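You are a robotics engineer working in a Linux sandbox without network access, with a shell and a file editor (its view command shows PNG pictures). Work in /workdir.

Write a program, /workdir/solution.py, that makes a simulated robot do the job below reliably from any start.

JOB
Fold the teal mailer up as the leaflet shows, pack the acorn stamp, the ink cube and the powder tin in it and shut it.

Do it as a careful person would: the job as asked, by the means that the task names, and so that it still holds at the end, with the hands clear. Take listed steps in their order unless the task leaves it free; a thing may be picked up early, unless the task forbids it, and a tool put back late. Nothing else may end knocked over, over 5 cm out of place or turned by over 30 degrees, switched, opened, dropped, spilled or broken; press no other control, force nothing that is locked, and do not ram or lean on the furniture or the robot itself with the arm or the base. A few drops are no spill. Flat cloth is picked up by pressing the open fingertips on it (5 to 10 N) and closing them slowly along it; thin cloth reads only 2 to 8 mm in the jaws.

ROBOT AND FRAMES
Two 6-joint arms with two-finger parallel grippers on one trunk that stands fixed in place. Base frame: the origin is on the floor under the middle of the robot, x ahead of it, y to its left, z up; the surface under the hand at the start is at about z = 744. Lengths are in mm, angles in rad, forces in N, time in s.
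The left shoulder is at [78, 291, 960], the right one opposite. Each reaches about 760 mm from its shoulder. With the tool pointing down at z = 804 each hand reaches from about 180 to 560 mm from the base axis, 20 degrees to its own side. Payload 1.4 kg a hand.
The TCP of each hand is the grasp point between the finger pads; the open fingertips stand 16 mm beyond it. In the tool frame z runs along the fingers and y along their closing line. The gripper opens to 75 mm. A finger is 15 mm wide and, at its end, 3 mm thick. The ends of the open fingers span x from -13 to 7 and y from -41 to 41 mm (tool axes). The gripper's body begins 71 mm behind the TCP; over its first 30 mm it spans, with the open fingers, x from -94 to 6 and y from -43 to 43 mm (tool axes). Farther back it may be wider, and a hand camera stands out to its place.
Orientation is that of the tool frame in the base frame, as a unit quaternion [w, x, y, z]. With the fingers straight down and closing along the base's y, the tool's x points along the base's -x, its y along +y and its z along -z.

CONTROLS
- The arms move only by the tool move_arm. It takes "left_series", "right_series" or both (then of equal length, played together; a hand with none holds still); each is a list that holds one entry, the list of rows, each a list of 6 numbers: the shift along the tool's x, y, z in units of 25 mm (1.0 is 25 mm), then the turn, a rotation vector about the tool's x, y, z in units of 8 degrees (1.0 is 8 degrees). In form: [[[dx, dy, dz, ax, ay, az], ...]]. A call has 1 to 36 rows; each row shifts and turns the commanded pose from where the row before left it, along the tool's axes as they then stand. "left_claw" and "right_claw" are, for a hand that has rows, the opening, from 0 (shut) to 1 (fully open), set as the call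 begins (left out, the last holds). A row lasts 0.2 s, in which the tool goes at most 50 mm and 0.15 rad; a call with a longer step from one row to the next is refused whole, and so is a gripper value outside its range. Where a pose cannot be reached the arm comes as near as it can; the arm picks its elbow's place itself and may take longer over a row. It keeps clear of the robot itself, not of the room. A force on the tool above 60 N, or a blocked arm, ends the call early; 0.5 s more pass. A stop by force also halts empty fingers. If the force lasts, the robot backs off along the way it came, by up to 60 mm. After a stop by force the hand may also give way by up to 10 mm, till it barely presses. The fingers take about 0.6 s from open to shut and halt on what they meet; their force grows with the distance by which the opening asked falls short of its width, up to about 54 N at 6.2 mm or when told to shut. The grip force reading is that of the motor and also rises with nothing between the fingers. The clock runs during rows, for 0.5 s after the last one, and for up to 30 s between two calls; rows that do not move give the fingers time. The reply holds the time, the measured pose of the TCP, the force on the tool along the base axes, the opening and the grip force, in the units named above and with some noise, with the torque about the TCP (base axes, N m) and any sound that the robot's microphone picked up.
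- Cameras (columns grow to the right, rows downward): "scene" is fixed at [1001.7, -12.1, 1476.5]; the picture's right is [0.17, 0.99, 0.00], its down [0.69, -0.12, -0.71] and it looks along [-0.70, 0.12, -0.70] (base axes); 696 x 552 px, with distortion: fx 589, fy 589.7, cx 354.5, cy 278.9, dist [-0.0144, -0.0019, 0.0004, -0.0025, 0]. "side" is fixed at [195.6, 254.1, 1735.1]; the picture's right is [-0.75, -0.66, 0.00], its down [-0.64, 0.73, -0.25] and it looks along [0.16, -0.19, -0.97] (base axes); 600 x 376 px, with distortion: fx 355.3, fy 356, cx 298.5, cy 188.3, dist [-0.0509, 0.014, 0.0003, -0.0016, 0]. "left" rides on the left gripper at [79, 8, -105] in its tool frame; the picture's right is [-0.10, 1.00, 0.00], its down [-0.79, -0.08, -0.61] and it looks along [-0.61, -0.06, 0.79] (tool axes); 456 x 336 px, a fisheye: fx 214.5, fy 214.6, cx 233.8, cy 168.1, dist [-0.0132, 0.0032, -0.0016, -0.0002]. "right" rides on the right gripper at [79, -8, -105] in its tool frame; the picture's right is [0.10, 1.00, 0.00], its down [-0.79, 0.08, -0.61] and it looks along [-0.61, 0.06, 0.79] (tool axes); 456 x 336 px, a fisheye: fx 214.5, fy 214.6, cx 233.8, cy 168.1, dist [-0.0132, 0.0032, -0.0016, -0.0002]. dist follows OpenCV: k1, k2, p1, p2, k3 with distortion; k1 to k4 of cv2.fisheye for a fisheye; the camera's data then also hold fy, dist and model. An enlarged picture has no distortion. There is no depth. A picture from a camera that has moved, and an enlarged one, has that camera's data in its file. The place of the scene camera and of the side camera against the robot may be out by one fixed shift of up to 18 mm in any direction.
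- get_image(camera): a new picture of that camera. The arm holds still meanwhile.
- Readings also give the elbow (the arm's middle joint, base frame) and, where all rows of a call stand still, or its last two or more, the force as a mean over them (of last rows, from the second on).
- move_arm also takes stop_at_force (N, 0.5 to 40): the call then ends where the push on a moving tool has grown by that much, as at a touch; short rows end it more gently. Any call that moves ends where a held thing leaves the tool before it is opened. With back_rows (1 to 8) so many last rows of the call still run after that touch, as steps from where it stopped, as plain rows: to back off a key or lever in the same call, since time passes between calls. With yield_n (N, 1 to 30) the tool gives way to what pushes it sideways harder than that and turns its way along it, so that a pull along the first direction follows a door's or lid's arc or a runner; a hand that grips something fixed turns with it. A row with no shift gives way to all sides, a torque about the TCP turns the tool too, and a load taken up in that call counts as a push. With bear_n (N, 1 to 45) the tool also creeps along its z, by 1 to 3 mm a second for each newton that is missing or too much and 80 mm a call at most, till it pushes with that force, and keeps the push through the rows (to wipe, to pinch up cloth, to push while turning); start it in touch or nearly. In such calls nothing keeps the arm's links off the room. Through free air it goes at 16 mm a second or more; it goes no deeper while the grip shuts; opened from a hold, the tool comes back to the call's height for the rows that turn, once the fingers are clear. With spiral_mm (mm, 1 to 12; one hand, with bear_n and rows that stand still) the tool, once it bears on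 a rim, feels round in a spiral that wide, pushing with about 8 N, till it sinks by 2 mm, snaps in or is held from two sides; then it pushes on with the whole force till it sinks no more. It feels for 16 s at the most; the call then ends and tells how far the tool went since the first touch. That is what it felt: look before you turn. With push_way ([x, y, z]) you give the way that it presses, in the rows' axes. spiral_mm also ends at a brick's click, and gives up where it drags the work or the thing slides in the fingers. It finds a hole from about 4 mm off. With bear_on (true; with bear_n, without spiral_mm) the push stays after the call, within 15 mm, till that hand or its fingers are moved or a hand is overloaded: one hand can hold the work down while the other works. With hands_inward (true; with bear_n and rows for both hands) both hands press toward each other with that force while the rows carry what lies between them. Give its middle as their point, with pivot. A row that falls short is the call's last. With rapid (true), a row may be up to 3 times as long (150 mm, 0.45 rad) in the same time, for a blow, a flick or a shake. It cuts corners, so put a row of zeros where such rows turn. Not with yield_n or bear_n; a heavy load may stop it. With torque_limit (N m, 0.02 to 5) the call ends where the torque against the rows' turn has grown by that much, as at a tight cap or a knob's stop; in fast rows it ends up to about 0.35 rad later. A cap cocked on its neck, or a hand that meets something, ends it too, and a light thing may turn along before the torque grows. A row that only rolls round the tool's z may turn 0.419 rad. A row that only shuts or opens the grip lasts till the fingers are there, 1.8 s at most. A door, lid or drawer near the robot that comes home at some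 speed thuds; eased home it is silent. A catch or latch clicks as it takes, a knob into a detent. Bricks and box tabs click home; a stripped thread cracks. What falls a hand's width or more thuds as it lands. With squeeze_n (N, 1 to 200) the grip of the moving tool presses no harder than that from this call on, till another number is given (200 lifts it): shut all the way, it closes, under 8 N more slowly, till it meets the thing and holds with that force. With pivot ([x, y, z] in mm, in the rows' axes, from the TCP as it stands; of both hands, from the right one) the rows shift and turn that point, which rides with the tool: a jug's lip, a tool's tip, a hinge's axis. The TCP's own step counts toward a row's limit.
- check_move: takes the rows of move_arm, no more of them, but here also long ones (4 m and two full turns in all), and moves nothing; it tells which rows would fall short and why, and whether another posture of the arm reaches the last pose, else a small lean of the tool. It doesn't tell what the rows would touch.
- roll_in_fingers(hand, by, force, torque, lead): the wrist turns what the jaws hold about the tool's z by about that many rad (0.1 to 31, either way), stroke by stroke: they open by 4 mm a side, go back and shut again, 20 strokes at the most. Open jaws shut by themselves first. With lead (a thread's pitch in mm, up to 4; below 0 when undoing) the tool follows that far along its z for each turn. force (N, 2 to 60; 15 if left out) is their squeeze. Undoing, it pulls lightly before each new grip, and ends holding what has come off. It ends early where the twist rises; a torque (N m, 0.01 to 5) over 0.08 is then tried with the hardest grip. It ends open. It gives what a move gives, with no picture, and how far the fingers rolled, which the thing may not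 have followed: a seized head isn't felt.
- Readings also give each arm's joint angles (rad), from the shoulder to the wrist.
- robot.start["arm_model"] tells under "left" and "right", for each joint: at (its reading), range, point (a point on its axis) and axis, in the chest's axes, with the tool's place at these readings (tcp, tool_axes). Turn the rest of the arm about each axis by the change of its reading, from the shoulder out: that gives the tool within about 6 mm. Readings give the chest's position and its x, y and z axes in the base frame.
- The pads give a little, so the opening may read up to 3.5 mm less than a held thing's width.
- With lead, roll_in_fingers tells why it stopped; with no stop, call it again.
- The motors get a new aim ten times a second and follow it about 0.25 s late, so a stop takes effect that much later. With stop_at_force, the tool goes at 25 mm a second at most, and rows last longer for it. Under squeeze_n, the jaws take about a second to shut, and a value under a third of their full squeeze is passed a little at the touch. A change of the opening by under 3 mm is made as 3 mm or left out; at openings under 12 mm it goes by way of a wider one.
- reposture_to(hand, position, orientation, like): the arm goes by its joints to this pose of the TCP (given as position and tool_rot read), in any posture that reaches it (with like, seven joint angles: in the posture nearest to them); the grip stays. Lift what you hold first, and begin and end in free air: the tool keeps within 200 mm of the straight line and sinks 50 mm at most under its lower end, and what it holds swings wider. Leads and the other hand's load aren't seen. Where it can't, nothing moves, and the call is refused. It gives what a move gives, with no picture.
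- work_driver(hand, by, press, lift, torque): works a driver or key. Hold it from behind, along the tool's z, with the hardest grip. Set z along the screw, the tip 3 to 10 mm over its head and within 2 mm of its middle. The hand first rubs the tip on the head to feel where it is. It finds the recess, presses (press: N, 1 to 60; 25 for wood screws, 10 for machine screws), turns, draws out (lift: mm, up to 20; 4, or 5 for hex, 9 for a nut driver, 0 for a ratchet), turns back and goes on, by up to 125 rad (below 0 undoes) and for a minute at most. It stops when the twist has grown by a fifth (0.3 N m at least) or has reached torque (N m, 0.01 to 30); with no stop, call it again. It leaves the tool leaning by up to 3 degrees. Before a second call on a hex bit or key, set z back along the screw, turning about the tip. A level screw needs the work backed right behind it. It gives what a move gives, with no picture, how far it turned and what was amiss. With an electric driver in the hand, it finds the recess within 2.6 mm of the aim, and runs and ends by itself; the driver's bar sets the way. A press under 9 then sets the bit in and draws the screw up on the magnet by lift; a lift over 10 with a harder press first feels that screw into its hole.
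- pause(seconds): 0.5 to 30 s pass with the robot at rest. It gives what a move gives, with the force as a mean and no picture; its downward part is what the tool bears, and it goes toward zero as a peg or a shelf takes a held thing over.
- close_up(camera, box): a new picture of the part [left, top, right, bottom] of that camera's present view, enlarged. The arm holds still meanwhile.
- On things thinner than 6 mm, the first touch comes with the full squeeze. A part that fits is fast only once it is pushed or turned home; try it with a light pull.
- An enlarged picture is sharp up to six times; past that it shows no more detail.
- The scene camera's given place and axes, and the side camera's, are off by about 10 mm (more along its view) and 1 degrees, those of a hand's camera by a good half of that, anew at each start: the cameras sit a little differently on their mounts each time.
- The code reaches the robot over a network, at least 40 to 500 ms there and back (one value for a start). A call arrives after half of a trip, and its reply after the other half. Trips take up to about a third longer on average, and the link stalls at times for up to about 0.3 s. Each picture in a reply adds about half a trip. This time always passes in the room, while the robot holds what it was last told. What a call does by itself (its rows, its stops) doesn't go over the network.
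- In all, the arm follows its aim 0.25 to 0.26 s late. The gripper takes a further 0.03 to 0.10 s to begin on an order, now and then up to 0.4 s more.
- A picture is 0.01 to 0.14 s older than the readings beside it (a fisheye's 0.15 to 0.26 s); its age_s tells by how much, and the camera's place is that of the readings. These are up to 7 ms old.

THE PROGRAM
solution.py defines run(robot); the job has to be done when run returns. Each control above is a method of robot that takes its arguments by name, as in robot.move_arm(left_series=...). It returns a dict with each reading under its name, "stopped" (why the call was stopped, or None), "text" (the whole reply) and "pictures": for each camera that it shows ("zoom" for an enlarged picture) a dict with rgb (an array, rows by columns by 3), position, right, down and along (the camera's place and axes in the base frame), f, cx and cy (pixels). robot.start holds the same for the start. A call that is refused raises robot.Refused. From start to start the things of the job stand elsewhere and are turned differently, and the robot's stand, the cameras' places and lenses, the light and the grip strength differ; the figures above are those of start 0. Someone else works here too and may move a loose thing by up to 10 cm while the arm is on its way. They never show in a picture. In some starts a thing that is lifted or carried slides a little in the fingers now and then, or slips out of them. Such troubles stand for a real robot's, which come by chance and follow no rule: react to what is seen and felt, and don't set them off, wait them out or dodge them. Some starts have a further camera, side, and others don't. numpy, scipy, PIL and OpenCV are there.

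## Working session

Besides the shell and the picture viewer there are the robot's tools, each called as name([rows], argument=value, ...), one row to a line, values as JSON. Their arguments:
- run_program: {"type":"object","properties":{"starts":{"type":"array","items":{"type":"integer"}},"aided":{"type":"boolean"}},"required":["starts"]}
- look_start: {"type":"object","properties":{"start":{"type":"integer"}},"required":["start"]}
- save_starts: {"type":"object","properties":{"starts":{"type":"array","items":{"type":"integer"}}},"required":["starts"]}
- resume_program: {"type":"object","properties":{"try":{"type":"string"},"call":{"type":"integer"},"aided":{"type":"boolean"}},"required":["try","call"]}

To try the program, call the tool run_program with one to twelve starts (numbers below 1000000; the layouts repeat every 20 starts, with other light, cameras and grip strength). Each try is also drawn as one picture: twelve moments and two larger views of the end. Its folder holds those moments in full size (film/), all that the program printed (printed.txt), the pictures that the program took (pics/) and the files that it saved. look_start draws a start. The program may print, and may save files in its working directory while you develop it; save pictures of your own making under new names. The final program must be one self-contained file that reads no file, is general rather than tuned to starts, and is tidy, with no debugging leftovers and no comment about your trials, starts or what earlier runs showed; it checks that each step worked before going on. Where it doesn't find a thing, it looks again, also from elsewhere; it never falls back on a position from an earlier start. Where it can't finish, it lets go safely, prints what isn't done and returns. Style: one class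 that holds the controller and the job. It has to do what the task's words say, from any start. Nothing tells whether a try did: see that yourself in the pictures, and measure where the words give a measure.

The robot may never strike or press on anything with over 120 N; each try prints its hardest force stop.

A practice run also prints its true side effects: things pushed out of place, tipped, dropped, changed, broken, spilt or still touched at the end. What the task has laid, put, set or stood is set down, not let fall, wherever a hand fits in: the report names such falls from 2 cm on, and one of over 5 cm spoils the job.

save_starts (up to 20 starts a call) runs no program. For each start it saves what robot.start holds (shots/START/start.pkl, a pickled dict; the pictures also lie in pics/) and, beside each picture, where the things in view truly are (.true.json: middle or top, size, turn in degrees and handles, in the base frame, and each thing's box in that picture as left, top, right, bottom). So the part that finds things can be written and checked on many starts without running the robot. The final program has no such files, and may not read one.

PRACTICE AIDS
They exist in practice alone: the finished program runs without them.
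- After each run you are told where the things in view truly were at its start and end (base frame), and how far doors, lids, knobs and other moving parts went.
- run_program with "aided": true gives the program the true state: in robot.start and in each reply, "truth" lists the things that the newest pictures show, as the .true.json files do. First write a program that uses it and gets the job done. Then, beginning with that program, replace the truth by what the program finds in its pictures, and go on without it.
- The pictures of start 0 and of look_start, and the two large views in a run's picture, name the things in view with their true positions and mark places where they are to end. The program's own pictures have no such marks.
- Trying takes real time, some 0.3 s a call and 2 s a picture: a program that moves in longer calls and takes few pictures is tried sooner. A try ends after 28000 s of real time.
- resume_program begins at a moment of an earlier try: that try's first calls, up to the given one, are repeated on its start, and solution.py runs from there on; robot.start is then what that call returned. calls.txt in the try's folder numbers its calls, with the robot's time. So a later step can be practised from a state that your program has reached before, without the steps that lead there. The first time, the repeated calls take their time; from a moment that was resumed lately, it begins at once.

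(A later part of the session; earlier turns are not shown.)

```bash
cd /workdir && sed -n 330,366p dev/sol.py; echo ......; sed -n 620,1080p dev/sol.py
```

```text
                break
        self.posture[hand], self.wound[hand] = q, np.clip(wound, low, high)
        return self.links(hand, self.wound[hand])[2:]

    def route(self, hand, aims, step):
        """Aims in small steps on the way through these; the roll takes the way that the wrist allows."""
        def tilt_and_roll(aim):
            tilt = cross(-Z) @ aim.axes[:, 2]
            tilt = unit(tilt) * np.arctan2(np.linalg.norm(tilt), -aim.axes[2, 2])
            camera, home = rot(-tilt) @ aim.axes[:, 0], self.arms[hand]['point'][0] - aim.point
            easy = np.arctan2(-home[1], -home[0]) + np.pi
            return np.r_[tilt[:2], easy + (np.arctan2(camera[1], camera[0]) - easy + np.pi) % (2 * np.pi) - np.pi]

        steps = []
        for goal in aims:
            start = self.aims[hand]
            a, b = tilt_and_roll(start), tilt_and_roll(goal)
            length = np.linalg.norm(goal.point - start.point)
            count = 1 + int(max(length / step, np.linalg.norm(b - a) / .115))
            for t in np.arange(1, count + 1) / count:
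                turn = a + (b - a) * t
                between = Aim(*(u + (v - u) * t for u, v in zip(start, goal)))
                steps.append(between._replace(axes=rot([*turn[:2], 0]) @ rot(turn[2] * Z) @ np.diag([1., -1, -1])))
            self.aims[hand] = goal
        return steps

    def spread_out(self, goals, step):
        """Puts poses between these, so that no row is too long. Gives each with the number of the goal it leads to."""
        poses, last = [], self.command
        for number, goal in enumerate(goals):
            ways = {hand: (p - last[hand][0], rotvec(r @ last[hand][1].T)) for hand, (p, r) in goal.items()}
            count = 1 + int(max(max(np.linalg.norm(shift) / (1.4 * step), np.linalg.norm(turn) / .14)
                                for shift, turn in ways.values()))
            for t in np.arange(1, count + 1) / count:
                poses.append((number, {hand: (last[hand][0] + shift * t, rot(turn * t) @ last[hand][1])
                                       for hand, (shift, turn) in ways.items()}))
            last = goal
......
            for softness in (4, 2, 1, 1):
                weight = found * np.where(outer, .12, .04) / (noise ** 2 + ((miss - slope @ step) / softness) ** 2)
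                sureness = prior + slope.T @ (weight[:, None] * slope)
                step = np.linalg.solve(sureness, slope.T @ (weight * miss) - prior @ change)
            change = change + step
        good = found & (abs(miss) < 1.6)
        self.debug = (here, in_view, outer, good)
        left_over, play = np.linalg.inv(sureness), 0 * self.play
        play[free] = np.minimum(self.play[free], np.hypot(np.sqrt(left_over.diagonal()[6:]), 3))
        return change[:6], left_over[:6, :6], folds(change), play, good[outer].sum() / (in_view[outer].sum() + 5)

    def loosen(self, shift):
        """Allows for the mailer having slid by about so much."""
        self.doubt[PLACE, PLACE] += np.diag([shift, shift, 0, shift / 150]) ** 2

    def look(self, hand, slid=2, search=False):
        """Updates the mailer's place, its folds and the arm's errors; says whether the picture fitted."""
        camera, read = self.develop(self.picture(hand)), self.chain(hand, self.joints(hand))
        before, results = (self.estimate, self.doubt), []
        for reach in (0, 35, 120):
            self.estimate, self.doubt = before[0].copy(), before[1].copy()
            self.loosen(slid + reach / 3)
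            if reach:
                self.seek(camera, reach, reach / 3)
            lever = np.zeros((6, len(self.estimate)))
            lever[:, PLACE] = -carry(camera['position'] - self.frame()[0])[:, [0, 1, 2, 5]]
            lever[:, ERRORS[hand]] = carry(camera['position'] - read[0]) @ self.error_basis(hand, *read)
            doubt = lever @ self.doubt @ lever.T + np.diag([.7] * 3 + [.004] * 3) ** 2
            windows = (24, 18, 13, 9, 6, 4, 3, 3)[0 if search or reach else 2:]
            motion, left_over, folds, play, share = self.fit(camera, doubt, self.settle(camera), windows)
            gain = self.doubt @ lever.T @ np.linalg.inv(doubt)
            results.append((share - reach / (5000 if search else 500), self.estimate + gain @ motion,
                            self.doubt - gain @ (doubt - left_over) @ gain.T, folds, play))
            if share > (.75 if search else .5):
                break
        best = max(results, key=lambda result: result[0])
        self.estimate, self.doubt, self.folds, self.play = best[1:] if best[0] > .5 else (*before, self.folds, self.play)
        return best[0] > .5

    def fold(self, name):
        return self.folds[NUMBER[name]]

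    def expect(self, angles, play=6):
        """Notes at what angles these folds should now stand, give or take `play`."""
        for name, angle in angles.items():
            self.folds[NUMBER[name]], self.play[NUMBER[name]] = angle, play

    def inspect(self, hand, slid=4, views=None):
        """Looks at the mailer from above, and from elsewhere if that picture doesn't fit."""
        k = SIDE[hand]
        for x, y, z in views or ((130, -20, 150), (170, 20, 170), (110, -50, 200)):
            self.to(hand, leaning(-20 * k, 10, -Y), (k * x, y, z))
            if self.look(hand, slid, search=True):
                return
        raise Trouble("the mailer doesn't look as it should")

    def calibrate(self, hand):
        """Learns an arm's errors by looking at the mailer with the wrist in various postures."""
        k = SIDE[hand]
        self.claw[hand] = 1.
        for number, (x, y, z, to_x, to_y, camera) in enumerate((
                (-20, 60, 130, 10, 10, -X), (-20, 130, 80, 15, 45, -X), (-20, 130, 80, 20, -10, -X),
                (-70, 45, 80, 15, 0, -k * Y), (30, 60, 70, 5, 35, -k * Y))):
            place = self.frame()[0]
            point = vec(np.clip(place[0], 340, 420) + x, place[1] - k * y, place[2] + z)
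            self.go(hand, Aim(point, leaning(to_x, k * to_y, camera), TIP, ZERO))
            if number == 0:
                self.find_mount(hand)
            self.look(hand, slid=1, search=True)

    def find_mailer(self):
        self.park(RIGHT)
        for x, y in ((390, 170), (340, 90), (430, 250)):
            self.go(LEFT, Aim(vec(x, y, 920), leaning(-10, 0, -X), TIP, ZERO), claw=1)
            self.estimate[PLACE][:2] = 380, 170
            self.seek(self.develop(self.picture(LEFT)), 200, 180)
            if self.look(LEFT, slid=20, search=True):
                break
        else:
            raise Trouble("the mailer isn't in view")
        self.calibrate(LEFT)
        self.park(LEFT)
        self.calibrate(RIGHT)

    # ---- Making room

    def chart(self, cameras):
        """Maps how far each spot of the table is from any sharp edge but the mailer's own."""
        origin, turn = self.frame()
        spots = grid(*CHART, origin[2] - 1.5)
        u, v = np.moveaxis(np.clip(2 * (spots - origin) @ turn[:, :2] + 600, 0, 1199).astype(int), 2, 0)
        rooms = []
        for camera in cameras:
            light = (70 * np.log1p(cv2.GaussianBlur(camera['rgb'].astype('f4'), (0, 0), 1.3) / 15)).astype('u1')
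            seen = distance(np.isnan(camera['share'])) > 14
            edge = (cv2.Canny(light, 13, 22, L2gradient=True) > 0) & seen
            edge &= distance(self.silhouette(camera, self.folds)) > 4
            edge, seen = (sample(mask.astype('f4'), project(camera, spots)) > .2 for mask in (edge, seen))
            edge &= distance(self.labels[v, u] < 255) > 4
            _, parts, sizes, _ = cv2.connectedComponentsWithStats((distance(edge) < 2).astype('u1'))
            edge &= sizes[parts, 2:4].max(2) > 16
            seen &= np.linalg.norm(spots - camera['position'], axis=2) < 620
            rooms.append(np.where(seen, 2 * distance(edge), np.inf))
        self.room = np.take_along_axis(np.sort(rooms, 0), np.isfinite(rooms).sum(0)[None] // 2, 0)[0]

    def laid(self, places, points):
        """The x and y of these points of the mailer at each of these places (x, y, yaw in degrees)."""
        (x, y, yaw), (right, back) = places.T[..., None], np.transpose(points)[:2]
        return x + right * cos(yaw) - back * sin(yaw), y + right * sin(yaw) + back * cos(yaw)

    def clearance(self, places, outline):
        return self.room[tuple(np.clip((value - span[0]) / 2, 0, len(span) - 1).astype(int)
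                               for value, span in zip(self.laid(places, outline), CHART))].min(1)

    def place(self):
        x, y, _, yaw = self.estimate[PLACE]
        return vec(x, y, (np.degrees(yaw) + 270) % 360 - 270)

    def cramp(self, places):
        """By how much the base plate would be in the way of the hand in front, or of the rising panels."""
        x = self.laid(places, [(25, -111), (-118, -108), (-143, -94), (-218, -48)])[0]
        return (vec(40, 0, 0, 0) + self.plate - x).max(1).clip(0)

    def best_place(self, outline, wish, spread):
        """The place nearest to `wish` that has room for this outline and for the hand in front, and a free way there."""
        places = np.stack(np.meshgrid(np.arange(262, 470, 4.), np.arange(40, 280, 10.), np.arange(-96, -58, 4.)), -1)
        places = np.vstack([self.place(), places.reshape(-1, 3)])
        core = outline.clip(None, (230, 243, 0))
        cost = np.square((places - wish) / spread).sum(1) + 3 * self.cramp(places) ** 2
        cost += np.square(self.cramp(places - 30 * X) / 8)
        cost += np.interp(self.clearance(places, core), [2, 4], [300, 0])
        touches = [self.clearance(places, outline.clip(None, (230, y, 0))) < 3 for y in range(247, 270, 5)]
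        cost += 20 * np.maximum.accumulate(touches).sum(0)
        cost += np.interp(self.clearance(places, outline), [4, 10, 22], [35, 7, 0])
        for part in (.35, .7):
            cost += 40 * (self.clearance(places[0] + part * (places - places[0]), core) < 2)
        return places[cost.argmin()]

    def survey(self):
        cameras = []
        for hand, places in ((RIGHT, (-70,)), (LEFT, (120, 320))):
            self.park(OTHER[hand])
            for y in places:
                for x, lean in ((350, -22), (440, 18)):
                    self.go(hand, Aim(vec(x, y, self.frame()[0][2] + 170), leaning(lean, 0, -X), TIP, ZERO), claw=0)
                    cameras.append(self.develop(self.picture(hand)))
        self.chart(cameras)

    def haul(self, hand, goal):
        """Slides the mailer over the table to a place, by the hand that pinches it."""
        origin, way, aim = self.frame()[0], goal - self.place(), self.aims[hand]
        shift, turn, before = way * (1, 1, 0), np.radians(way) * Z, self.lag(hand, aim)
        self.go(hand, *[aim._replace(point=origin + shift * t + rot(turn * t) @ (aim.point - origin), axes=rot(turn * t) @ aim.axes)
                        for t in np.linspace(0, 1, 3 + int(np.linalg.norm(way * (1, 1, 2)) / 12))], step=15)
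        self.catch_up(hand, before)
        self.estimate[PLACE] += [*shift, turn[2]]
        self.loosen(5)

    def catch_up(self, hand, allowed=ZERO):
        """Aims farther for a moment, until a hand that trails over the table is there."""
        goal = self.aims[hand]
        for _ in range(3):
            lag = (self.lag(hand, goal) - allowed) * (1, 1, 0)
            if np.linalg.norm(lag) < 3 or self.load(hand) > 22:
                break
            self.go(hand, self.aims[hand]._replace(point=self.aims[hand].point + .8 * lag), step=8)
        self.go(hand, goal, step=10)

    def pushes(self, nook, goal):
        """Pushes at one nook: how far each would leave the mailer from the goal, its hand, stroke and outcome."""
        spot, (heading, leeway, run_up) = vec(*nook[:2], 0), nook[2:]
        start, landing = (self.aim(spot - back * compass(heading), np.eye(3)).point for back in (0, run_up))
        room = min(12, *self.clearance(np.array([self.place(), goal]), RIM))
        if self.clearance(landing[None], [ZERO]) < 5:
            return
        for angle in self.place()[2] + heading + np.linspace(-leeway, leeway, 9):
            yaw = self.place()[2]
            for length in range(5, 160, 5):
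                arm, end = rot(np.radians(yaw) * Z) @ (spot - 55 * Y), start + length * compass(angle)
                yaw += np.degrees(5 * np.cross(arm, compass(angle))[2] / (130 ** 2 + arm @ arm))
                place = vec(*(end - rot(np.radians(yaw) * Z) @ spot)[:2], yaw)
                reach, hand = min((np.linalg.norm(([landing, end] - arm['point'][0])[:, :2], axis=1).max(), hand)
                                  for hand, arm in self.arms.items())
                if abs(angle - yaw - heading) > leeway + 5 or min(landing[0], end[0]) < 215 or reach > 660:
                    break
                cramped = max(0, room - self.clearance(place[None], RIM)[0])
                yield np.linalg.norm((goal - place) * (1, .8, 2.3)) + 2 * cramped, nook, hand, end - start, place

    def shove(self, nook, hand, stroke, place):
        """Sets a fingertip on the table at a nook of the flat mailer and slides it along, unless it sticks."""
        self.park(OTHER[hand])
        spot, run_up = vec(*nook[:2], -2), nook[4] * compass(nook[2])
        outward = (self.aim(spot, np.eye(3)).point + stroke / 2 - self.arms[hand]['point'][0]) * (1, 1, 0)
        reach = np.linalg.norm(outward) + abs(stroke @ unit(outward)) / 2
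        outward, stroke = [unit(outward), stroke] @ self.frame()[1]
        lean = np.interp(reach, [420, 660], [28, 45], left=0)
        axes = facing(outward * sin(lean) - Z * cos(lean), -outward)
        spot, force = spot + 6.7 * sin(lean) * Z, 3 * unit(stroke) - 5 * Z
        self.to(hand, axes, spot - run_up + 60 * Z, claw=0)
        self.look(hand)
        self.to(hand, axes, spot - run_up + 8 * Z)
        self.go(hand, self.aim(spot - run_up, axes, -4 * Z), self.aim(spot, axes, 3 * unit(run_up) - 5 * Z),
                self.aim(spot + unit(stroke), axes, force), step=7)
        for part in np.linspace(0, 1, 2 + int(np.linalg.norm(stroke) / 25))[1:]:
            self.go(hand, self.aim(spot + part * stroke, axes, force), step=7)
            if self.load(hand) > 24:
                break
        self.catch_up(hand)
        self.shift(hand, 6 * Z - 4 * unit(stroke), 110 * Z, step=20)
        self.estimate[PLACE] += part * vec(*(place - self.place())[:2], 0, np.radians(place - self.place())[2])
        if not self.look(hand, 4 + np.linalg.norm(stroke) / 8, search=True):
            self.inspect(hand)

    def lay_out(self):
        """Pushes the flat mailer, bit by bit, to where both hands can work on it."""
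        if self.room is None:
            self.scan(THINGS)
            self.survey()
        goal = self.best_place(np.vstack([RIM, (25, -119, 0), (-25, -119, 0)]), vec(380, 130, -84), vec(30, 60, 12))
        nooks = list(NOOKS)
        for count in range(14):
            before = self.place()
            best = min((push for nook in nooks for push in self.pushes(nook, goal)), key=lambda push: push[0], default=None)
            miss = np.linalg.norm((goal - before) / (6, 12, 3)) + self.cramp(before[None])[0] / 3
            if best is None or miss < 1.5 + count / 10:
                break
            self.shove(*best[1:])
            if np.linalg.norm(self.place() - before) < np.linalg.norm(best[-1] - before) / 4 - 1:
                nooks.remove(best[1])
        if np.linalg.norm((goal - self.place()) / (6, 12, 3)) > 5:
            raise Trouble("the mailer doesn't slide into place")

    # ---- Ways to handle card

    def hold(self, hand, x, y, force, axes):
        """Presses the mailer on the table with the shut fingertips."""
        self.to(hand, axes, (x, y, 90), claw=0)
        self.look(hand)
        point = vec(x, y, 1.5 + abs(axes[2]) @ (6.7, 2.5, 0))
        self.to(hand, axes, point + 12 * Z)
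        self.go(hand, *[self.aim(point, axes, force * part) for part in (0, .3, .6, 1)], step=10)

    def hold_floor(self, hand):
        k = SIDE[hand]
        if not self.aims[hand].force.any():
            self.hold(hand, 25 * k, 0, vec(-2 * k, 0, -36), leaning(-35 * k, 8, k * X))

    def pinch(self, hand, aim):
        """Shuts the fingers at an aim; says whether card is between them."""
        self.go(hand, *[aim] * 4, claw=0)
        return 1 < self.gap(hand) < 5

    def unhold(self, hand, height=85):
        self.shift(hand, ZERO, step=12)
        self.shift(hand, height * Z)

    def lever_up(self, hand, hinge, way, radius, angle, camera, claw, tilt, push, veer=0):
        """Sets a fingertip against the cut edge of a flat panel and swings the panel up by that edge.

        Once the edge is off the table, the hand leans aside by `veer`.
        """
        def at(point, force=ZERO, lifted=0):
            axes = leaning(tilt * way[0] + np.interp(lifted, [4, 24], [0, veer]), tilt * way[1], camera)
            return self.aim(point, axes, force, pad(axes, way, claw) - 6 * X * (veer > 0))

        edge = hinge - radius * way - Z
        start = edge - np.clip(at(edge).point[0] - 195, 6, 11) * way
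        self.go(hand, at(edge + 60 * Z, lifted=24), claw=claw)
        self.go(hand, at(start + 25 * Z))
        self.look(hand)
        self.go(hand, at(start + 8 * Z))
        self.go(hand, at(start), at(start + 2 * way, -4 * Z), at(edge, 7 * way - 4 * Z), at(edge, push * way - 2 * Z), step=5)
        arc = {t: swung(way, t) for t in range(2, angle + 1, 2)}
        self.go(hand, *[at(hinge - Z - radius * inward, push * inward + 1.8 * onward, t)
                        for t, (inward, onward) in arc.items()], step=8)
        self.go(hand, at(hinge + unit(self.tip(hand) - hinge) * (radius + 12), lifted=angle), step=15)

    def sweep(self, hand, axes, tip, hinge, way, radius, start, end, deep=0, push=0, **options):
        """Follows a panel's edge round its hinge, with the fingers `deep` past the edge."""
        fingers, aims = unit(way * (axes[:, 2] @ way) + Z * axes[2, 2]), []
        for t in np.linspace(start, end, int(abs(start - end) / 8) + 2):
            inward, onward = swung(way, t)
            point = hinge - radius * inward + deep * (fingers if fingers @ onward < 0 else inward) - 1.5 * onward
            aims.append(self.aim(point, axes, push * (onward + max(0, cos(t)) * inward), tip))
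        self.go(hand, *aims, step=15, **options)

    def bear_down(self, hand, aims, height):
        """Presses on from aim to aim, till the fingertip is down at about this height."""
        for aim in aims:
            self.go(hand, aim, step=5)
            if self.tip(hand)[2] - .3 * self.load(hand) < height or self.load(hand) > 42:
                break

    # ---- Front and back walls

    def raise_front(self):
        """Lifts floor and front wall about the back crease, pinches the wall, and lays the floor down again."""
        if self.cramp(self.place()[None]) > 7:
            self.lay_out()
        self.park(LEFT)
        x = -25 if 232 < self.aim((-25, -111, 0), np.eye(3)).point[0] < 300 else 25
        hinge, radius, height, axes = vec(x, 54, 0), 165.5, 31, leaning(12, 10, -X)
        hold_back = partial(self.hold, RIGHT, x + 56, 100, vec(0, -3, -36), leaning(-45, -8, X + .6 * Y))
        follow = partial(self.sweep, LEFT, axes, pad(axes, Y, .7), hinge, Y, claw=.7)

        def wall(floor, slope):
            point = hinge - 108 * swung(Y, floor)[0] - height * swung(Y, slope)[0]
            return self.aim(point, facing(swung(Y, slope)[0] + .18 * X, -X))

        hold_back()
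        for tilt, push in ((2.5, 7), (5, 7), (1, 6), (3.5, 10)):
            self.lever_up(LEFT, hinge + 6 * X, Y, radius, 66, -X, 1, tilt, push, veer=13)
            follow(radius + 16, 66, 55)
            self.expect({'floor': 17}, 9)
            self.expect({'front': 0}, 4)
            self.look(LEFT)
            if self.fold('floor') < 11:
                follow(radius + 16, 55, 30)
                continue
            follow(radius + 14, 55, self.fold('floor') + 3)
            self.to(LEFT, axes, hinge - radius * swung(Y, self.fold('floor') - 2)[0] - (0, 11, 20), tip=pad(axes, Y, .7))
            follow(radius, self.fold('floor'), 70, 24, 2)
            if self.pinch(LEFT, wall(68, 76)):
                break
            follow(radius + 16, 66, 40)
        else:
            self.plate += 7
            raise Trouble("the front edge doesn't come up")
        for again in (False, True):
            if again:
                hold_back()
                self.go(LEFT, *[wall(floor, 70 + floor / 2) for floor in (10, 25, 40, 55, 72)], step=15)
            self.go(LEFT, *[wall(floor, 84) for floor in (60, 50, 38)], step=15)
            self.unhold(RIGHT, 30)
            self.shift(RIGHT, vec(100, 0, 50), vec(190, -50, 100))
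            self.haul(LEFT, self.place() - 14 * self.frame()[1][:, 1])
            self.go(LEFT, wall(28, 88), wall(18, 88), step=15)
            for height in (52, 45, 40, 35, 31):
                self.go(LEFT, wall(0, 88), step=10)
                if self.load(LEFT) > 13:
                    height = self.tip(LEFT)[2] + self.load(LEFT) / 10
                    break
            self.go(LEFT, *[wall(0, slope) for slope in (100, 110, 120, 105, 90)], step=15)
            self.haul(LEFT, self.best_place(RIM.clip((-230, -56, 0), (230, 195, 0)), vec(378, 130, -84), vec(15, 50, 8)))
            self.go(LEFT, wall(0, 78), wall(0, 62), step=15)
            self.expect({'front': 60, 'back': 22, 'lid': 0})
            self.expect({'floor': 0}, 0)
            self.inspect(RIGHT, views=((240, -20, 150), (270, 30, 170)))
            if self.fold('back') + .6 * self.fold('lid') > 14:
                break
        self.grip(LEFT, .5)
        self.shift(LEFT, vec(0, -22, 48), vec(-30, -10, 110), vec(-220, 30, 130))

    def crease_front(self):
        """Bends the front wall flat onto the floor, so that it springs back to upright."""
        axes, x = leaning(38, 10, -X), -24
        hinge, tip = vec(x, -54, 0), pad(axes, Y, .5)
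        to = partial(self.to, LEFT, axes, tip=tip, claw=.5)

        def over(angle, press=0, push=0):
            return self.aim(hinge + 4 * Z - 51 * swung(Y, angle)[0], axes, push * Y - press * Z, tip)

        self.hold(RIGHT, 36, 30, vec(0, -3, -42), leaning(-48, 10, X))
        to((-150, -90, 110))
        for _ in range(3):
            to((x, -105, 75))
            self.look(LEFT, 5)
            to((x, -105, 25))
            self.sweep(LEFT, axes, tip, hinge, Y, 57.5, 50, 115, 11, 4)
            self.go(LEFT, over(122, 2, 3.5), over(132, 3, 3.5), step=6)
            self.expect({'front': 127})
            self.look(LEFT, 6)
            self.bear_down(LEFT, [over(*values, 3.5) for values in np.linspace((138, 6), (168, 36), 10)], 14)
            flat = -26 < self.tip(LEFT)[1] < 6 and self.load(LEFT) > 8
            self.go(LEFT, over(140), over(110), over(80), step=12)
            to((x, -72, 42), (x, -101, 42), (x, -101, 42), (x, -85, 46), step=10)
            to((x, -85, 100))
            if flat:
                break
            self.expect({'front': 62})
        else:
            raise Trouble("the front wall doesn't go down")
        to((-170, -50, 110))
        self.expect({'front': 80, 'left front ear': -38, 'right front ear': -38})

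    def raise_back(self):
        """Takes the lid by its wing and cranks the back wall over, with the lid kept upright."""
        axes, hinge = leaning(15, 0, X), vec(-100, 54, 0)
        tip = pad(axes, -Y, .8)
        self.to(LEFT, leaning(20, 10, -Y), (-150, 0, 160))
        self.hold(RIGHT, 25, -29, vec(0, 2, -38), leaning(-38, 32, X))
        self.inspect(LEFT, views=((150, 0, 160), (180, 30, 180)))
        start = self.fold('back') - 3
        behind = hinge - 151 * swung(-Y, start)[0] + vec(-7, 17, -18)
        self.to(LEFT, axes, (-107, 110, behind[2] + 65), behind + 60 * Z, behind, tip=tip, claw=.8)
        self.sweep(LEFT, axes, tip, hinge, -Y, 151, start, 80, 20, 2)

        def crank(wall, lid, press=0, push=0):
            inward, onward = swung(-Y, wall)
            return self.aim(hinge - 58 * inward - 25 * swung(-Y, lid)[0], leaning(15, lid - 90, X),
                            push * onward - press * Z, TIP + 43 * vec(-sin(15), 0, cos(15)))

        if not self.pinch(LEFT, crank(83, 83, 0, 4)):
            raise Trouble("the lid's wing isn't between the fingers")
        self.go(LEFT, crank(100, 98, 0, 4), crank(115, 110, 0, 5), crank(130, 115, 0, 7), step=8)
        self.bear_down(LEFT, [crank(*values, 9) for values in np.linspace((140, 111, 2), (167, 90, 24), 8)], 37)
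        self.robot.pause(seconds=2)
        self.go(LEFT, crank(150, 90, 0, 6), crank(130, 85, 0, 4), crank(110, 80, 0, 2), crank(95, 72), crank(79, 64), step=8)
        self.grip(LEFT, .6)
        self.shift(LEFT, vec(-70, 0, 30), vec(-100, -50, 30))
        self.expect({'back': 80, 'lid': -28, 'left back ear': -38, 'right back ear': -38})
        self.unhold(RIGHT, 100)

    def fold_ears(self, hand):
        """Bends the two ears of one side far in, so that they spring back to a right angle."""
        k = SIDE[hand]
        if self.aims[hand].force.any():
            self.unhold(hand)
        self.inspect(hand)
        self.to(hand, leaning(-25 * k, 0, -Y), (200 * k, -20, 110), claw=0)
        self.hold_floor(OTHER[hand])

        def push(j, angle, clear=4, axes=None):
            along, onward = vec(k * cos(angle), -j * sin(angle), 0), vec(-k * sin(angle), -j * cos(angle), 0)
            point = vec(92.4 * k, 55 * j, np.interp(angle, [-10, 105, 166], [12, 30, 24]) + 2 * (clear > 6))
            point += (37 * along if angle > 0 else 50 * along - 13 * k * X) - clear * onward
            if axes is None:
                axes = leaning(-36 * k, np.interp(angle, [50, 120], [0, 18] if j > 0 else [10, 0]), k * X)
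            return self.aim(point, axes, 2 * onward)

        def bend(j, start):
            self.to(hand, steep, (165 * k, 60 * j, 70))
            self.look(hand)
            self.go(hand, self.aim((152 * k, (70 - start) * j, 25), steep), push(j, start, 20), step=20)
            for angles in (np.linspace(start, 72, 11), np.linspace(80, 166, 9)):
                self.go(hand, *[push(j, t) for t in angles], step=12)
                if np.linalg.norm(self.lag(hand, self.aims[hand])) > 15:
                    return False
            return True

        low, steep = leaning(-60 * k, 0, -Y), leaning(-36 * k, 0, k * X)
        self.to(hand, low, (190 * k, 90, 60))
        self.look(hand)
        self.to(hand, low, (160 * k, 115, 20))
        self.go(hand, push(1, -40, 30, low), *[push(1, t, 7, low) for t in np.linspace(-40, 85, 10)], step=12)
        self.to(hand, low, (135 * k, 70, 24), (175 * k, 70, 60), (175 * k, 60, 80))
        self.expect({hand + ' back ear': 38, 'back': 82})
        for j, start, name in ((1, 15, 'back'), (-1, -40, 'front')):
            for _ in range(3):
                if bend(j, start):
                    break
                self.to(hand, steep, (160 * k, 60 * j, 40), (160 * k, 30 * j, 75), (75 * k, 35 * j, 75))
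                self.to(hand, steep, *[(75 * k, y * j, z) for y, z in ((35, 47), (62, 47), (45, 50), (45, 75))], step=12)
                start = min(start, -15)
            else:
                raise Trouble(f"the {name} ear doesn't go round")
            self.go(hand, *[push(j, t) for t in (140, 110, 80, 55)], step=15)
            self.to(hand, steep, (150 * k, 10 * j, 40), (160 * k, 0, 70))
            self.expect({f'{hand} {name} ear': 85, name: 77})

    def square_walls(self):
```

```bash
cd /workdir && sed -n 1080,1350p dev/sol.py
```

```text
    def square_walls(self):
        """Nudges the front and back walls upright, so that the side walls pass over the ears."""
        axes = leaning(36, 0, -X)
        self.to(LEFT, axes, (-170, -60, 45), (-130, -90, 45), (-75, -90, 42))
        self.to(LEFT, axes, (-75, -52, 42), step=12)
        self.to(LEFT, axes, (-75, -80, 42), (-150, -80, 60), (-200, 0, 80))
        self.expect({'front': 89})
        axes = leaning(68, 0, -Y)
        self.to(LEFT, axes, (-190, 80, 60))
        self.look(LEFT)
        self.to(LEFT, axes, (-150, 88, 28), (-78, 88, 28))
        self.to(LEFT, axes, (-78, 50, 28), step=12)
        self.to(LEFT, axes, (-78, 80, 28), (-150, 85, 28), (-190, 60, 80))
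        self.expect({'back': 88})

    # ---- Side walls

    def raise_side(self, hand):
        """Lifts the inner wall, pinches it, and sets the creases above and below the outer wall."""
        k = SIDE[hand]
        way, hinge = -k * X, vec(154 * k, -6, 0)
        if self.aims[hand].force.any():
            self.unhold(hand)
        self.to(hand, leaning(0, 0, -Y), (230 * k, -6, 90))
        self.hold_floor(OTHER[hand])
        axes = leaning(-25 * k, 12, -Y)
        follow = partial(self.sweep, hand, axes, pad(axes, way, .6), hinge, way, claw=.6)

        def wall(outer, inner, push=0):
            inward = swung(way, outer)[0]
            point = vec(95.7 * k, -8, 0) - 58.3 * inward - 42 * swung(way, inner)[0]
            return self.aim(point, leaning(k * (inner - 90), 15, -Y), push * inward)

        for tilt, push in ((12, 7), (9, 7), (16, 6), (12, 10)):
            self.lever_up(hand, hinge, way, 64, 56, -Y, .3, tilt, push)
            follow(82, 56, 20, 15)
            follow(64, 24, 62, 22, 1.6)
            if self.pinch(hand, wall(3, 65)):
                break
        else:
            raise Trouble("the side's edge doesn't come up")
        self.go(hand, wall(3, 70, 6), wall(3, 90, 8), wall(3, 112, 8), step=10)
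        self.go(hand, wall(30, 112, 3), wall(55, 112), wall(80, 112), step=10)
        self.go(hand, wall(40, 90), step=10)
        self.grip(hand, .5)
        self.shift(hand, vec(0, -10, 40))
        self.expect({hand + ' outer': 42, hand + ' top': 35, hand + ' inner': 4})

    def crease_side(self, hand):
        """Bends the wall's top and its foot further, so that the side stands like a tent."""
        k = SIDE[hand]

        def at(x, z, inward=0, down=0):
            return self.aim((k * x, -8, z), leaning(-10 * k, 20, -Y), vec(-k * inward, 0, -down))

        self.hold_floor(OTHER[hand])
        self.go(hand, at(200, 100), at(190, 60), claw=0)
        self.go(hand, at(150, 58, 2), at(135, 55, 4, 3), at(128, 40, 4, 6), at(130, 25, 5, 8), at(132, 16, 7, 9), step=8)
        self.go(hand, at(130, 30), at(130, 60), at(160, 75), step=8)
        axes = leaning(-45 * k, 20, -Y)
        self.to(hand, axes, (190 * k, -8, 60), (180 * k, -8, 12))
        follow = partial(self.sweep, hand, axes, TIP, vec(95.7 * k, -8, 0), -k * X, 60)
        follow(20, 92, 14, 2)
        follow(92, 35, 14)
        self.to(hand, axes, (190 * k, -8, 30))
        self.expect({hand + ' outer': 44, hand + ' top': 74, hand + ' inner': 6})
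        self.clicks = 0

    def gather(self, hand):
        """Pushes the tent up over the ears with open fingers; says whether it went without catching."""
        k = SIDE[hand]
        first = leaning(-45 * k, 22, -Y)
        outside = partial(self.to, hand, first, tip=pad(first, -k * X, .75), claw=.75)
        outside((230 * k, -10, 120), (215 * k, -10, 28))
        for tilt, claw, x, z in ((45, .75, 128, 28), (40, .72, 113, 37), (37, .7, 105, 39), (35, .7, 98, 40),
                                 (20, .65, 98, 35), (10, .56, 98, 30), (3, .42, 98, 28), (0, .34, 98, 22), (0, .38, 98, 14)):
            axes = leaning(-tilt * k, 15, -Y)
            self.to(hand, axes, (x * k, -5, z), tip=pad(axes, -k * X, claw), step=8, claw=claw)
            if self.load(hand) > 30:
                outside((150 * k, -10, 50), (215 * k, -10, 80), step=15)
                return False
        return True

    def draw_back_wall(self, hand):
        """Draws the back wall upright by the lid's wing."""
        k = SIDE[hand]
        self.to(hand, leaning(-68 * k, 0, -Y), (200 * k, 130, 135), (115 * k, 130, 130), claw=0)
        self.to(hand, leaning(-68 * k, 0, -Y), (115 * k, 70, 135), (115 * k, 110, 135), (200 * k, 110, 135), step=12)

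    def roll_side(self, hand):
        """Gathers the tent between the fingers, squeezes its foot and strokes it down till its tabs click."""
        k, axes = SIDE[hand], leaning(0, 15, -Y)
        if not self.clicks:
            self.hold_floor(OTHER[hand])
            if not self.gather(hand):
                self.draw_back_wall(hand)
                if not self.gather(hand):
                    raise Trouble('the side wall catches on the ears')
            for z in (15, 30, 15, 30):
                if self.claw[hand] < .3:
                    self.to(hand, axes, (92.4 * k, -5, z))
                self.to(hand, axes, *[(92.4 * k, -5, z)] * 3, claw=0)
                self.grip(hand, 0, squeeze_n=10)
                self.go(hand, self.aim((92.4 * k, -5, 5), axes, -22 * Z), step=5)
                self.to(hand, axes, (92.4 * k, -5, 8), claw=.18, squeeze_n=200)
                if self.clicks:
                    break
            self.to(hand, axes, (92.4 * k, -5, 12), claw=.35)
            self.to(hand, axes, (92.4 * k, -15, 80), (200 * k, -15, 100))
        if not self.clicks:
            raise Trouble("the tabs didn't click")
        self.expect({hand + ' outer': 90, hand + ' top': 88, hand + ' inner': 92, 'front': 90, 'back': 89,
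                     hand + ' front ear': 90, hand + ' back ear': 90}, 0)

    # ---- Packing

    def find_block(self, camera, name, xs, ys, ground):
        """Finds the stamp or the ink cube as what its warm silhouettes at top and foot have in common.

        Most of the stamp is of one hue; the cube is half orange and half white.
        """
        size, coloured = BLOCKS[name]
        top, foot = (np.log(sample(camera['smooth'], project(camera, grid(xs, ys, ground + size[2] - down))) + 4)
                     for down in (0, coloured))
        warmth, redness = top @ (1, 0, -1), top @ (1, -1, 0)
        dim = np.median(np.nan_to_num(top[..., 0])) - .35
        for level, orange in product((0, .09, .18, .27, .4, .55), (np.inf, .55, .3) if name == STAMP else (np.inf,)):
            shapes = [((layer @ (1, 0, -1) > level) & (layer @ (1, -1, 0) < orange)).astype('u1') for layer in (top, foot)]
            for shape in shapes:
                for contour in cv2.findContours(shape, cv2.RETR_LIST, cv2.CHAIN_APPROX_SIMPLE)[0]:
                    if max(cv2.minAreaRect(contour)[1]) < 70:
                        cv2.fillConvexPoly(shape, cv2.convexHull(contour), 1)
            count, parts = cv2.connectedComponents((distance(distance(~np.all(shapes, 0)) > 6) <= 6).astype('u1'))
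            for part in (parts == number for number in range(1, count)):
                middle, sides, angle = cv2.minAreaRect(np.argwhere(part))
                misfit = abs(np.sort(sides)[::-1] - size[:2]).sum() + 60 * max(0, 1 - part.sum() / (np.prod(sides) + 1))
                halved = np.ptp(np.nanpercentile(redness[part], (10, 70))) > .175
                printed = np.ptp(np.nanpercentile(warmth[part], (10, 95))) > .3
                if halved == (name == CUBE) and printed and np.nanmedian(top[part, 0]) > dim:
                    yield Thing(1.1 - misfit / 30, vec(xs[0] + middle[0], ys[0] + middle[1], ground), angle, sides)

    def find_tin(self, camera, xs, ys, ground):
        """Finds the tin by its round top, which is lighter and creamier than what is round it."""
        red, _, blue = np.moveaxis(np.log(sample(camera['smooth'], project(camera, grid(xs, ys, ground + 18))) + 4), 2, 0)
        cream = cv2.blur(np.nan_to_num(red - blue), (5, 5))
        mean, square = (cv2.blur(values, (29, 29)) for values in (cream, cream ** 2))
        pale = (abs(mean - .15) < .27) & (square - mean ** 2 < .1 ** 2)
        light = red + 2.5 * cream.clip(0, .2)
        for radius in (17.5, 19, 20.5, 22):
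            inside, outside = (np.array([np.roll(light, (round(r * cos(t)), round(r * sin(t))), (0, 1))
                                         for t in range(0, 360, 15)]) for r in (radius - 3, radius + 3))
            score = cv2.blur(pale * np.sort(np.nan_to_num(inside - outside), 0)[2:12].mean(0), (3, 3))
            i, j = np.unravel_index(score.argmax(), score.shape)
            yield Thing(score[i, j], vec(xs[i], ys[j], ground), None, (44, 44))

    def find_thing(self, camera, name, around, reach):
        """The best match for a thing within `reach` of a point, or None."""
        xs, ys = (np.arange(-reach, reach + 1.) + value for value in around[:2])
        ground = self.frame()[0][2] + 5
        found = self.find_tin(camera, xs, ys, ground) if name == TIN else self.find_block(camera, name, xs, ys, ground)
        return max((thing for thing in found if thing.match > .2), key=lambda thing: thing.match, default=None)

    def scan(self, names):
        """Looks over the table for these things, from as many places as it takes; says whether all were seen."""
        found = {}
        for x, y, lean in ((430, -200, -5), (500, -250, 22), (340, -130, -15), (500, -80, 25), (360, -330, -12)):
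            self.go(RIGHT, Aim(vec(x, y, self.frame()[0][2] + 150), leaning(lean, 0, -X), TIP, ZERO), claw=1)
            camera = self.develop(self.picture(RIGHT))
            for name in names:
                thing = self.find_thing(camera, name, (x + 10, y), 260)
                if thing and (name not in found or thing.match > found[name].match):
                    found[name] = thing
            if all(name in found and found[name].match > .6 for name in names):
                break
        self.things.update(found)
        return len(found) == len(names)

    def spot(self, names):
        if not (self.scan(names) or self.scan(names)):
            raise Trouble(f"the {' or the '.join(names)} isn't in view")

    def strain(self, hand, aim):
        """By how many mm and degrees the hand would miss an aim, and how near it would come to the mailer."""
        before = self.posture[hand], self.wound[hand]
        self.posture[hand] = self.arms[hand]['at']
        self.solve(hand, aim)
        q, (self.posture[hand], self.wound[hand]) = self.posture[hand], before
        tcp, axes = self.corrected(hand, *self.chain(hand, q))
        turns, shifts = (part[RIM_PANEL] for part in self.panel_frames(self.folds))
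        gaps = np.linalg.norm(np.einsum('nij,nj->ni', turns, RIM) + shifts - self.balls(hand, q)[0][:, None], axis=2)
        return (np.linalg.norm(tcp + axes @ aim.tip - aim.point) + np.degrees(np.linalg.norm(rotvec(axes @ aim.axes.T)))
                + max(0, (BULK[:, 4:] + 35 - gaps).max()))

    def best_grasp(self, name, lean):
        """How to take a thing across two opposite sides at about this lean: aim, lean, width and length."""
        thing, grasps = self.things[name], []
        outward = thing.foot - self.arms[RIGHT]['point'][0]
        easy = np.degrees(np.arctan2(outward[1], outward[0]))
        ways = easy + vec(0, 35, -35, 70, -70) if thing.angle is None else thing.angle + vec(0, 90, 180, 270)
        for number, way in enumerate(ways):
            ahead, width = compass(way), thing.sides[1 - number % 2]
            tips = thing.foot + np.outer((-1, 1), np.cross(Z, ahead)) * (width / 2 + 12)
            crowding = sum(max(0, 30 - np.linalg.norm(tip - other.foot))
                           for tip in tips for other in self.things.values() if other is not thing)
            for tilt in lean + vec(0, 8, -10, 16, -20) if cos(way - easy) > -.2 else ():
                aim = Aim(thing.foot + 2 * ahead + (7 * sin(tilt) - 1) * Z,
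                          facing(ahead * sin(tilt) - Z * cos(tilt), -ahead), TIP, ZERO)
                cost = self.strain(RIGHT, aim) + crowding + abs(tilt - lean) / 4 - 3 * cos(way - easy)
                grasps.append((cost, aim, tilt, width, thing.sides[number % 2]))
        return min(grasps, key=lambda grasp: grasp[0])[1:]

    def hover(self, name, wish):
        """Looks for a thing from just above where it was, at other leans if the match is poor."""
        found = []
        for lean, height in ((wish, 52), (10, 70), (-10, 90)):
            aim = self.best_grasp(name, lean)[0]
            self.go(RIGHT, aim._replace(point=aim.point + height * Z), claw=1, squeeze_n=200)
            found += filter(None, [self.find_thing(self.develop(self.picture(RIGHT)), name, self.things[name].foot, 150)])
            if found and found[-1].match > .55:
                break
        return max(found, key=lambda thing: thing.match, default=None)

    def pick(self, name, wish):
        """Takes a thing up, once a look from just above shows it where it was thought to be. Gives the lean."""
        for _ in range(10):
            if name not in self.things:
                self.spot([name])
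            thought, seen = self.things[name], self.hover(name, wish)
            if seen is None:
                del self.things[name]
                continue
            self.things[name] = seen
            if np.linalg.norm(seen.foot - thought.foot) > 15:
                continue
            aim, lean, width, self.lengths[name] = self.best_grasp(name, wish)
            self.go(RIGHT, aim._replace(point=aim.point + 40 * Z), claw=min(1, (width + 20) / 75))
            self.go(RIGHT, aim, step=10)
            self.grip(RIGHT, 0, squeeze_n=18)
            if abs(self.gap(RIGHT) - width + 2) > 10:
                self.grip(RIGHT, 1)
            self.shift(RIGHT, 42 * Z, step=15)
            if 12 < self.gap(RIGHT) < 65:
                return lean
        raise Trouble(f"the {name} doesn't stay between the fingers")

    def set_down(self, x, axes):
        """Lowers the held thing till it stands on the box's floor; says whether it stayed in the fingers so long."""
        self.to(RIGHT, axes, (x + 10, 0, 78), step=20)
        if not self.look(RIGHT, search=True):
            self.inspect(RIGHT)
        self.to(RIGHT, axes, (x, 1, 76))
        for z in (20, 12, 5):
            if self.gap(RIGHT) > 12 and self.lag(RIGHT, self.aims[RIGHT])[2] > -6:
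                self.to(RIGHT, axes, (x, 1, z), step=12)
        held = self.gap(RIGHT) > 12
        self.grip(RIGHT, (self.gap(RIGHT) + 7) / 75, squeeze_n=200)
        self.to(RIGHT, axes, (x + 5, 1, 85), step=15)
        self.to(RIGHT, axes, (175, -10, 100))
        return held

    def pack(self, name):
        """Sets a thing down in the box: the cube in the middle, the farther of the others on the left."""
        slot = self.row.index(name)
        for _ in range(5):
            lean = self.pick(name, 31 - 5 * slot)
            left, right = -73 + self.lengths[self.row[0]], 66 - self.lengths[self.row[2]]
            x = ((left - 73) / 2, (left + right) / 2, (right + 66) / 2)[slot] - 5
            axes = leaning(-np.clip(lean, 15, 37 - x / 5), 0, X)
            self.to(RIGHT, axes, (175, -10, 50), (140, 0, 78), step=20)
            if self.gap(RIGHT) < 12:
                self.spot([name])
```

```bash
cd /workdir && sed -n 1350,1610p dev/sol.py
```

```text
                self.spot([name])
            elif self.set_down(x, axes) or not self.scan([name]) or self.inside(self.things[name].foot):
                del self.things[name]
                return
        raise Trouble(f'the {name} keeps slipping out')

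    def inside(self, point):
        origin, turn = self.frame()
        return (abs((point - origin) @ turn)[:2] < (92, 54)).all()

    def ready_box(self):
        """Draws the box toward the things, as far as there is room, and finds them."""
        self.unhold(LEFT)
        self.park(LEFT)
        self.inspect(RIGHT)
        goal = self.best_place(RIM.clip((-98, -56, 0), (98, 195, 0)) * (1.5, 1, 1), vec(382, 110, -84), vec(15, 40, 8))
        if np.linalg.norm((goal - self.place()) / (15, 35, 8)) > 1:
            self.take_wall()
            self.haul(RIGHT, goal)
            self.leave_wall()
        if not self.scan(THINGS):
            self.spot((STAMP, TIN))
        near, far = sorted((STAMP, TIN), key=lambda name: np.linalg.norm(self.things[name].foot - self.arms[RIGHT]['point'][0]))
        self.row = [far, CUBE, near]

    # ---- The lid

    def take_wall(self):
        """Pinches the right side wall with the right hand."""
        axes = leaning(0, 28, -Y)
        self.to(RIGHT, axes, (92.4, -45, 100), claw=.5)
        self.look(RIGHT)
        self.to(RIGHT, axes, (92.4, -12, 28), claw=.3)
        self.grip(RIGHT, 0)
        if not 6 < self.gap(RIGHT) < 13:
            raise Trouble("the side wall isn't between the fingers")

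    def leave_wall(self):
        self.shift(RIGHT, ZERO, step=12)
        self.grip(RIGHT, .3)
        self.shift(RIGHT, vec(0, -40, 62), vec(100, -33, 72))

    def on_lid(self, opening, x, up, inward):
        """A point `up` from the lid's hinge and `inward` of its face, with the lid open by so many degrees."""
        down, outward = swung(Y, opening)
        return vec(x, 54, 58) - up * down - inward * outward

    def lid_pinch(self, *force):
        return self.aim(self.on_lid(90, -68, 66, 0), leaning(20, 0, X), vec(*force))

    def lid_clamp(self, opening, claw=0, x=57, inward=0, force=ZERO):
        axes = facing(swung(Y, opening)[0] * cos(75) - X * sin(75), X)
        return self.aim(self.on_lid(opening, x, 48, inward - 37.5 * claw), axes, force)

    def raise_lid(self):
        """Hooks the lid by its left wing, brings it upright and pinches it."""
        self.inspect(RIGHT)
        self.take_wall()
        self.go(RIGHT, self.aims[RIGHT]._replace(force=-25 * Z), step=8)
        self.inspect(LEFT)
        axes, start = leaning(20, 0, X), 180 - self.fold('back') - self.fold('lid')

        def hook(opening, x, behind=0, push=0):
            return self.aim(self.on_lid(opening, x, 90, 0) + vec(0, behind, -20), axes,
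                            -push * swung(Y, opening)[1], pad(axes, -Y, .8))

        self.to(LEFT, axes, (-200, 20, 130), claw=.8)
        self.go(LEFT, hook(start, -165, 28), hook(start, -102, 28))
        self.go(LEFT, *[hook(opening, -102, 0, 2) for opening in np.linspace(start - 5, 90, 4)], step=10)
        self.go(LEFT, hook(90, -68, 0, 2), step=10)
        if not self.pinch(LEFT, self.lid_pinch(0, -2, 0)):
            raise Trouble("the lid isn't between the fingers")
        self.go(LEFT, self.lid_pinch(0, -2, -22), step=8)
        self.expect({'lid': 0})
        self.leave_wall()

    def fold_right_wing(self):
        """Sweeps the wing round and clamps it flat on the lid; that hand then holds the lid."""
        def sweep(angle, claw, ahead=8, radius=31, push=6):
            return self.lid_clamp(90, claw, 84.4 + radius * cos(angle) - ahead * sin(angle),
                                  radius * sin(angle) + ahead * cos(angle), -push * vec(sin(angle), cos(angle), 0))

        self.go(RIGHT, sweep(0, .8, -20, 100, 0), claw=.8)
        self.look(RIGHT)
        self.go(RIGHT, sweep(0, .8, -20, 34, 0))
        for angle, claw in ((0, .8), (20, .8), (45, .8), (70, .8), (90, .8), (120, .8), (145, .6)):
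            self.move({RIGHT: [sweep(angle, claw)], LEFT: [self.lid_pinch(2 * sin(angle), 3 * cos(angle) - 2.5, -22)]},
                      10, {RIGHT: claw})
        for claw in (.3, 0, 0):
            self.go(RIGHT, self.lid_clamp(90, claw, inward=30 * claw), claw=claw)
        if not 4 < self.gap(RIGHT) < 14:
            raise Trouble("the wing isn't clamped on the lid")
        self.move({RIGHT: [self.lid_clamp(90, force=vec(0, -4, -18))], LEFT: [self.lid_pinch(0, 0, 0)]}, 10)
        self.expect({'right wing': 175})
        self.grip(LEFT, .5)
        self.shift(LEFT, vec(-107, 0, 16))

    def fold_left_wing(self):
        """Pushes the wing in, and lowers the lid till the side wall keeps it there."""
        def push(opening, angle, ahead=5, radius=36):
            down, outward = swung(Y, opening)
            along, onward = -X * cos(angle) - outward * sin(angle), X * sin(angle) - outward * cos(angle)
            return self.aim(self.on_lid(opening, -84.4, 58, 0) + radius * along + ahead * onward,
                            facing(down + X, -X), 6 * onward * (ahead > 0))

        self.go(LEFT, push(90, 0, -25, 100), claw=0)
        self.look(LEFT)
        self.go(LEFT, push(90, 0, -25))
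        self.go(LEFT, *[push(90, angle) for angle in np.linspace(15, 78, 6)], step=10)
        for opening, press in ((75, 14), (62, 10), (50, 8)):
            force = -2 * swung(Y, opening)[1] - press * Z
            self.move({LEFT: [push(opening, 78)], RIGHT: [self.lid_clamp(opening, force=force)]}, 10)
        self.expect({'lid': 38, 'left wing': 85})
        self.shift(LEFT, vec(-54, 15, 15))
        self.to(LEFT, leaning(20, 0, -X), (-140, -5, 130), (-140, -5, 200))

    def bend_flap(self):
        """Bends the tuck flap down with one finger; if that slides along the flap instead, it corrects its push."""
        crease, push = self.on_lid(43, -25, 105, 0), 7

        def bend(angle, behind=3, part=1):
            axes, (back, outward) = leaning(20, np.interp(angle, [10, 95], [-17, 8]), -X), swung(Y, 43 - angle)
            force = vec(0, outward[1] * (push if outward[1] > 0 else 1.5), 6)
            return self.aim(crease - 36 * back + behind * outward, axes, -part * force, pad(axes, Y, 1))

        self.go(RIGHT, self.lid_clamp(43, force=vec(0, -1, -8)), step=8)
        self.expect({'lid': 46})
        for _ in range(3):
            self.look(LEFT, 5)
            self.go(LEFT, bend(0, 25, 0), claw=1)
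            self.go(LEFT, bend(0, 3, 0), *map(bend, (0, 10, 30, 55)), step=10)
            at_crease = self.tip(LEFT)[1] > crease[1] - 22
            if not at_crease:
                self.go(LEFT, bend(75), bend(95), step=10)
                self.expect({'tuck': 80}, 16)
                self.look(LEFT, 5)
                if self.fold('tuck') > 50 and self.load(LEFT) < 18:
                    return
            push += 4 if at_crease or self.load(LEFT) > 18 else -4
            self.shift(LEFT, vec(0, -25, 8), vec(0, -30, 75), step=15)
            self.to(LEFT, leaning(20, 0, -X), (-140, -5, 200))
            self.expect({'tuck': 10}, 15)
        raise Trouble("the tuck flap doesn't bend")

    def tuck_in(self):
        """Takes the corner of lid and flap between the fingers, and lowers it till the flap is inside."""
        def corner(opening, lean):
            return self.aim(self.on_lid(opening, -25, 105, 0) + 31.5 * vec(0, sin(lean), -cos(lean)),
                            leaning(20, lean, -X), -4 * Z)

        for claw, lean in ((.8, 15), (.7, 19), (.6, 21)):
            self.go(LEFT, corner(43, lean), claw=claw, step=8)
        self.go(RIGHT, self.lid_clamp(43))
        self.grip(RIGHT, .3)
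        self.go(RIGHT, self.lid_clamp(43, x=135), step=12)
        self.go(RIGHT, self.lid_clamp(65, x=195))
        self.expect({'right wing': 108})
        for opening, lean in ((40, 23), (34, 28), (28, 32), (23, 34)):
            self.expect({'tuck': 108})
            self.look(LEFT, 5)
            self.go(LEFT, corner(opening, lean), step=8)
            self.expect({'lid': 90 - opening})
        self.look(LEFT, 5)

    def lower_lid(self):
        """Takes the lid over with one finger, while the other keeps the box from sliding out from under it."""
        axes = leaning(-58, 30, X)
        tip = pad(axes, -Y, 1)
        self.to(RIGHT, axes, (150, -3, 108), (80, -3, 98), tip=tip, claw=1)
        self.to(RIGHT, axes, (62, 4, 79), tip=tip, step=10)
        self.shift(LEFT, vec(0, -5, 14), step=5, claw=.66)
        self.shift(LEFT, vec(-20, -24, 48), vec(-180, 0, 80))
        self.go(RIGHT, self.aim((62, 2, 66), axes, tip=tip), self.aim((62, 2, 64), axes, -7 * Z, tip), step=6)
        self.to(RIGHT, axes, (62, 2, 68), (80, -3, 100), (140, -5, 130), tip=tip, step=15)

    def shut_lid(self):
        """Gets wings and flap into the box, and holds the lid down till its crease has set and it is seen to stay."""
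        if 25 < self.fold('lid') < 66:
            raise Trouble('the lid has sprung half open')
        if self.fold('lid') < 66:
            self.raise_lid()
            self.fold_right_wing()
            self.fold_left_wing()
            self.bend_flap()
            self.tuck_in()
            self.lower_lid()
        axes = leaning(-20, 8, X)
        for _ in range(3):
            self.to(RIGHT, axes, (0, -40, 110), claw=0)
            self.go(RIGHT, self.aim((0, -42, 64), axes), self.aim((0, -42, 61), axes, -15 * Z), step=6)
            self.robot.pause(seconds=25)
            self.unhold(RIGHT)
            self.expect({'left wing': 90, 'right wing': 95}, 2)
            self.expect({'lid': 75, 'tuck': 80}, 18)
            self.inspect(RIGHT, views=((220, -20, 110), (170, 20, 130), (130, -50, 170)))
            if not 66 < self.fold('lid') < 88.5:
                break
        if self.fold('lid') < 85:
            raise Trouble("the lid doesn't stay shut")

    def let_go(self):
        """Eases the hands off whatever they touch, the harder pressing one last, and parks them."""
        for hand in sorted(HANDS, key=lambda hand: np.linalg.norm(self.aims[hand].force)):
            tcp, axes = self.pose(hand)
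            self.aims[hand] = Aim(tcp + axes @ TIP, axes, TIP, ZERO)
            with suppress(Trouble):
                self.grip(hand, min(1, (self.gap(hand) + 10) / 75), step=12, squeeze_n=200)
                back = -70 * axes[:, 2] @ self.frame()[1] * (self.tip(hand)[2] < 170)
                self.shift(hand, back, back + max(0, 150 - self.tip(hand)[2] - back[2]) * Z)
            with suppress(Trouble):
                self.park(hand)

    def attempt(self, step, tries=3):
        """Takes a step; after a mishap it lets go, looks at the mailer anew and tries again."""
        for number in range(tries):
            try:
                if number and self.room is not None:
                    self.play = 15. * (self.play > 0)
                    self.inspect(LEFT, 15)
                    self.park(LEFT)
                return step()
            except Trouble:
                self.let_go()
                if number == tries - 1:
                    raise

    def steps(self):
        yield 'find the mailer', self.find_mailer
        yield 'lay the mailer out', self.lay_out
        yield 'raise the front wall', self.raise_front
        yield 'raise the back wall', self.raise_back
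        yield 'crease the front wall', self.crease_front
        for hand in (RIGHT, LEFT):
            yield f'fold the {hand} ears', partial(self.fold_ears, hand)
        yield 'square the walls', self.square_walls
        for hand in HANDS:
            yield f'raise the {hand} side', partial(self.raise_side, hand)
            yield f'crease the {hand} side', partial(self.crease_side, hand)
            yield f'roll the {hand} side', partial(self.roll_side, hand)
        yield 'find the things', self.ready_box
        for name in THINGS:
            yield f'pack the {name}', partial(self.pack, name)
        yield 'shut the lid', self.shut_lid

    def run(self):
        todo = dict(self.steps())
        try:
            for name, step in list(todo.items()):
                self.attempt(step)
                del todo[name]
        except Trouble as trouble:
            print(f'Stopped: {trouble}. Not done: {", ".join(todo)}.')
        self.let_go()


def run(robot):
    Job(robot).run()
```

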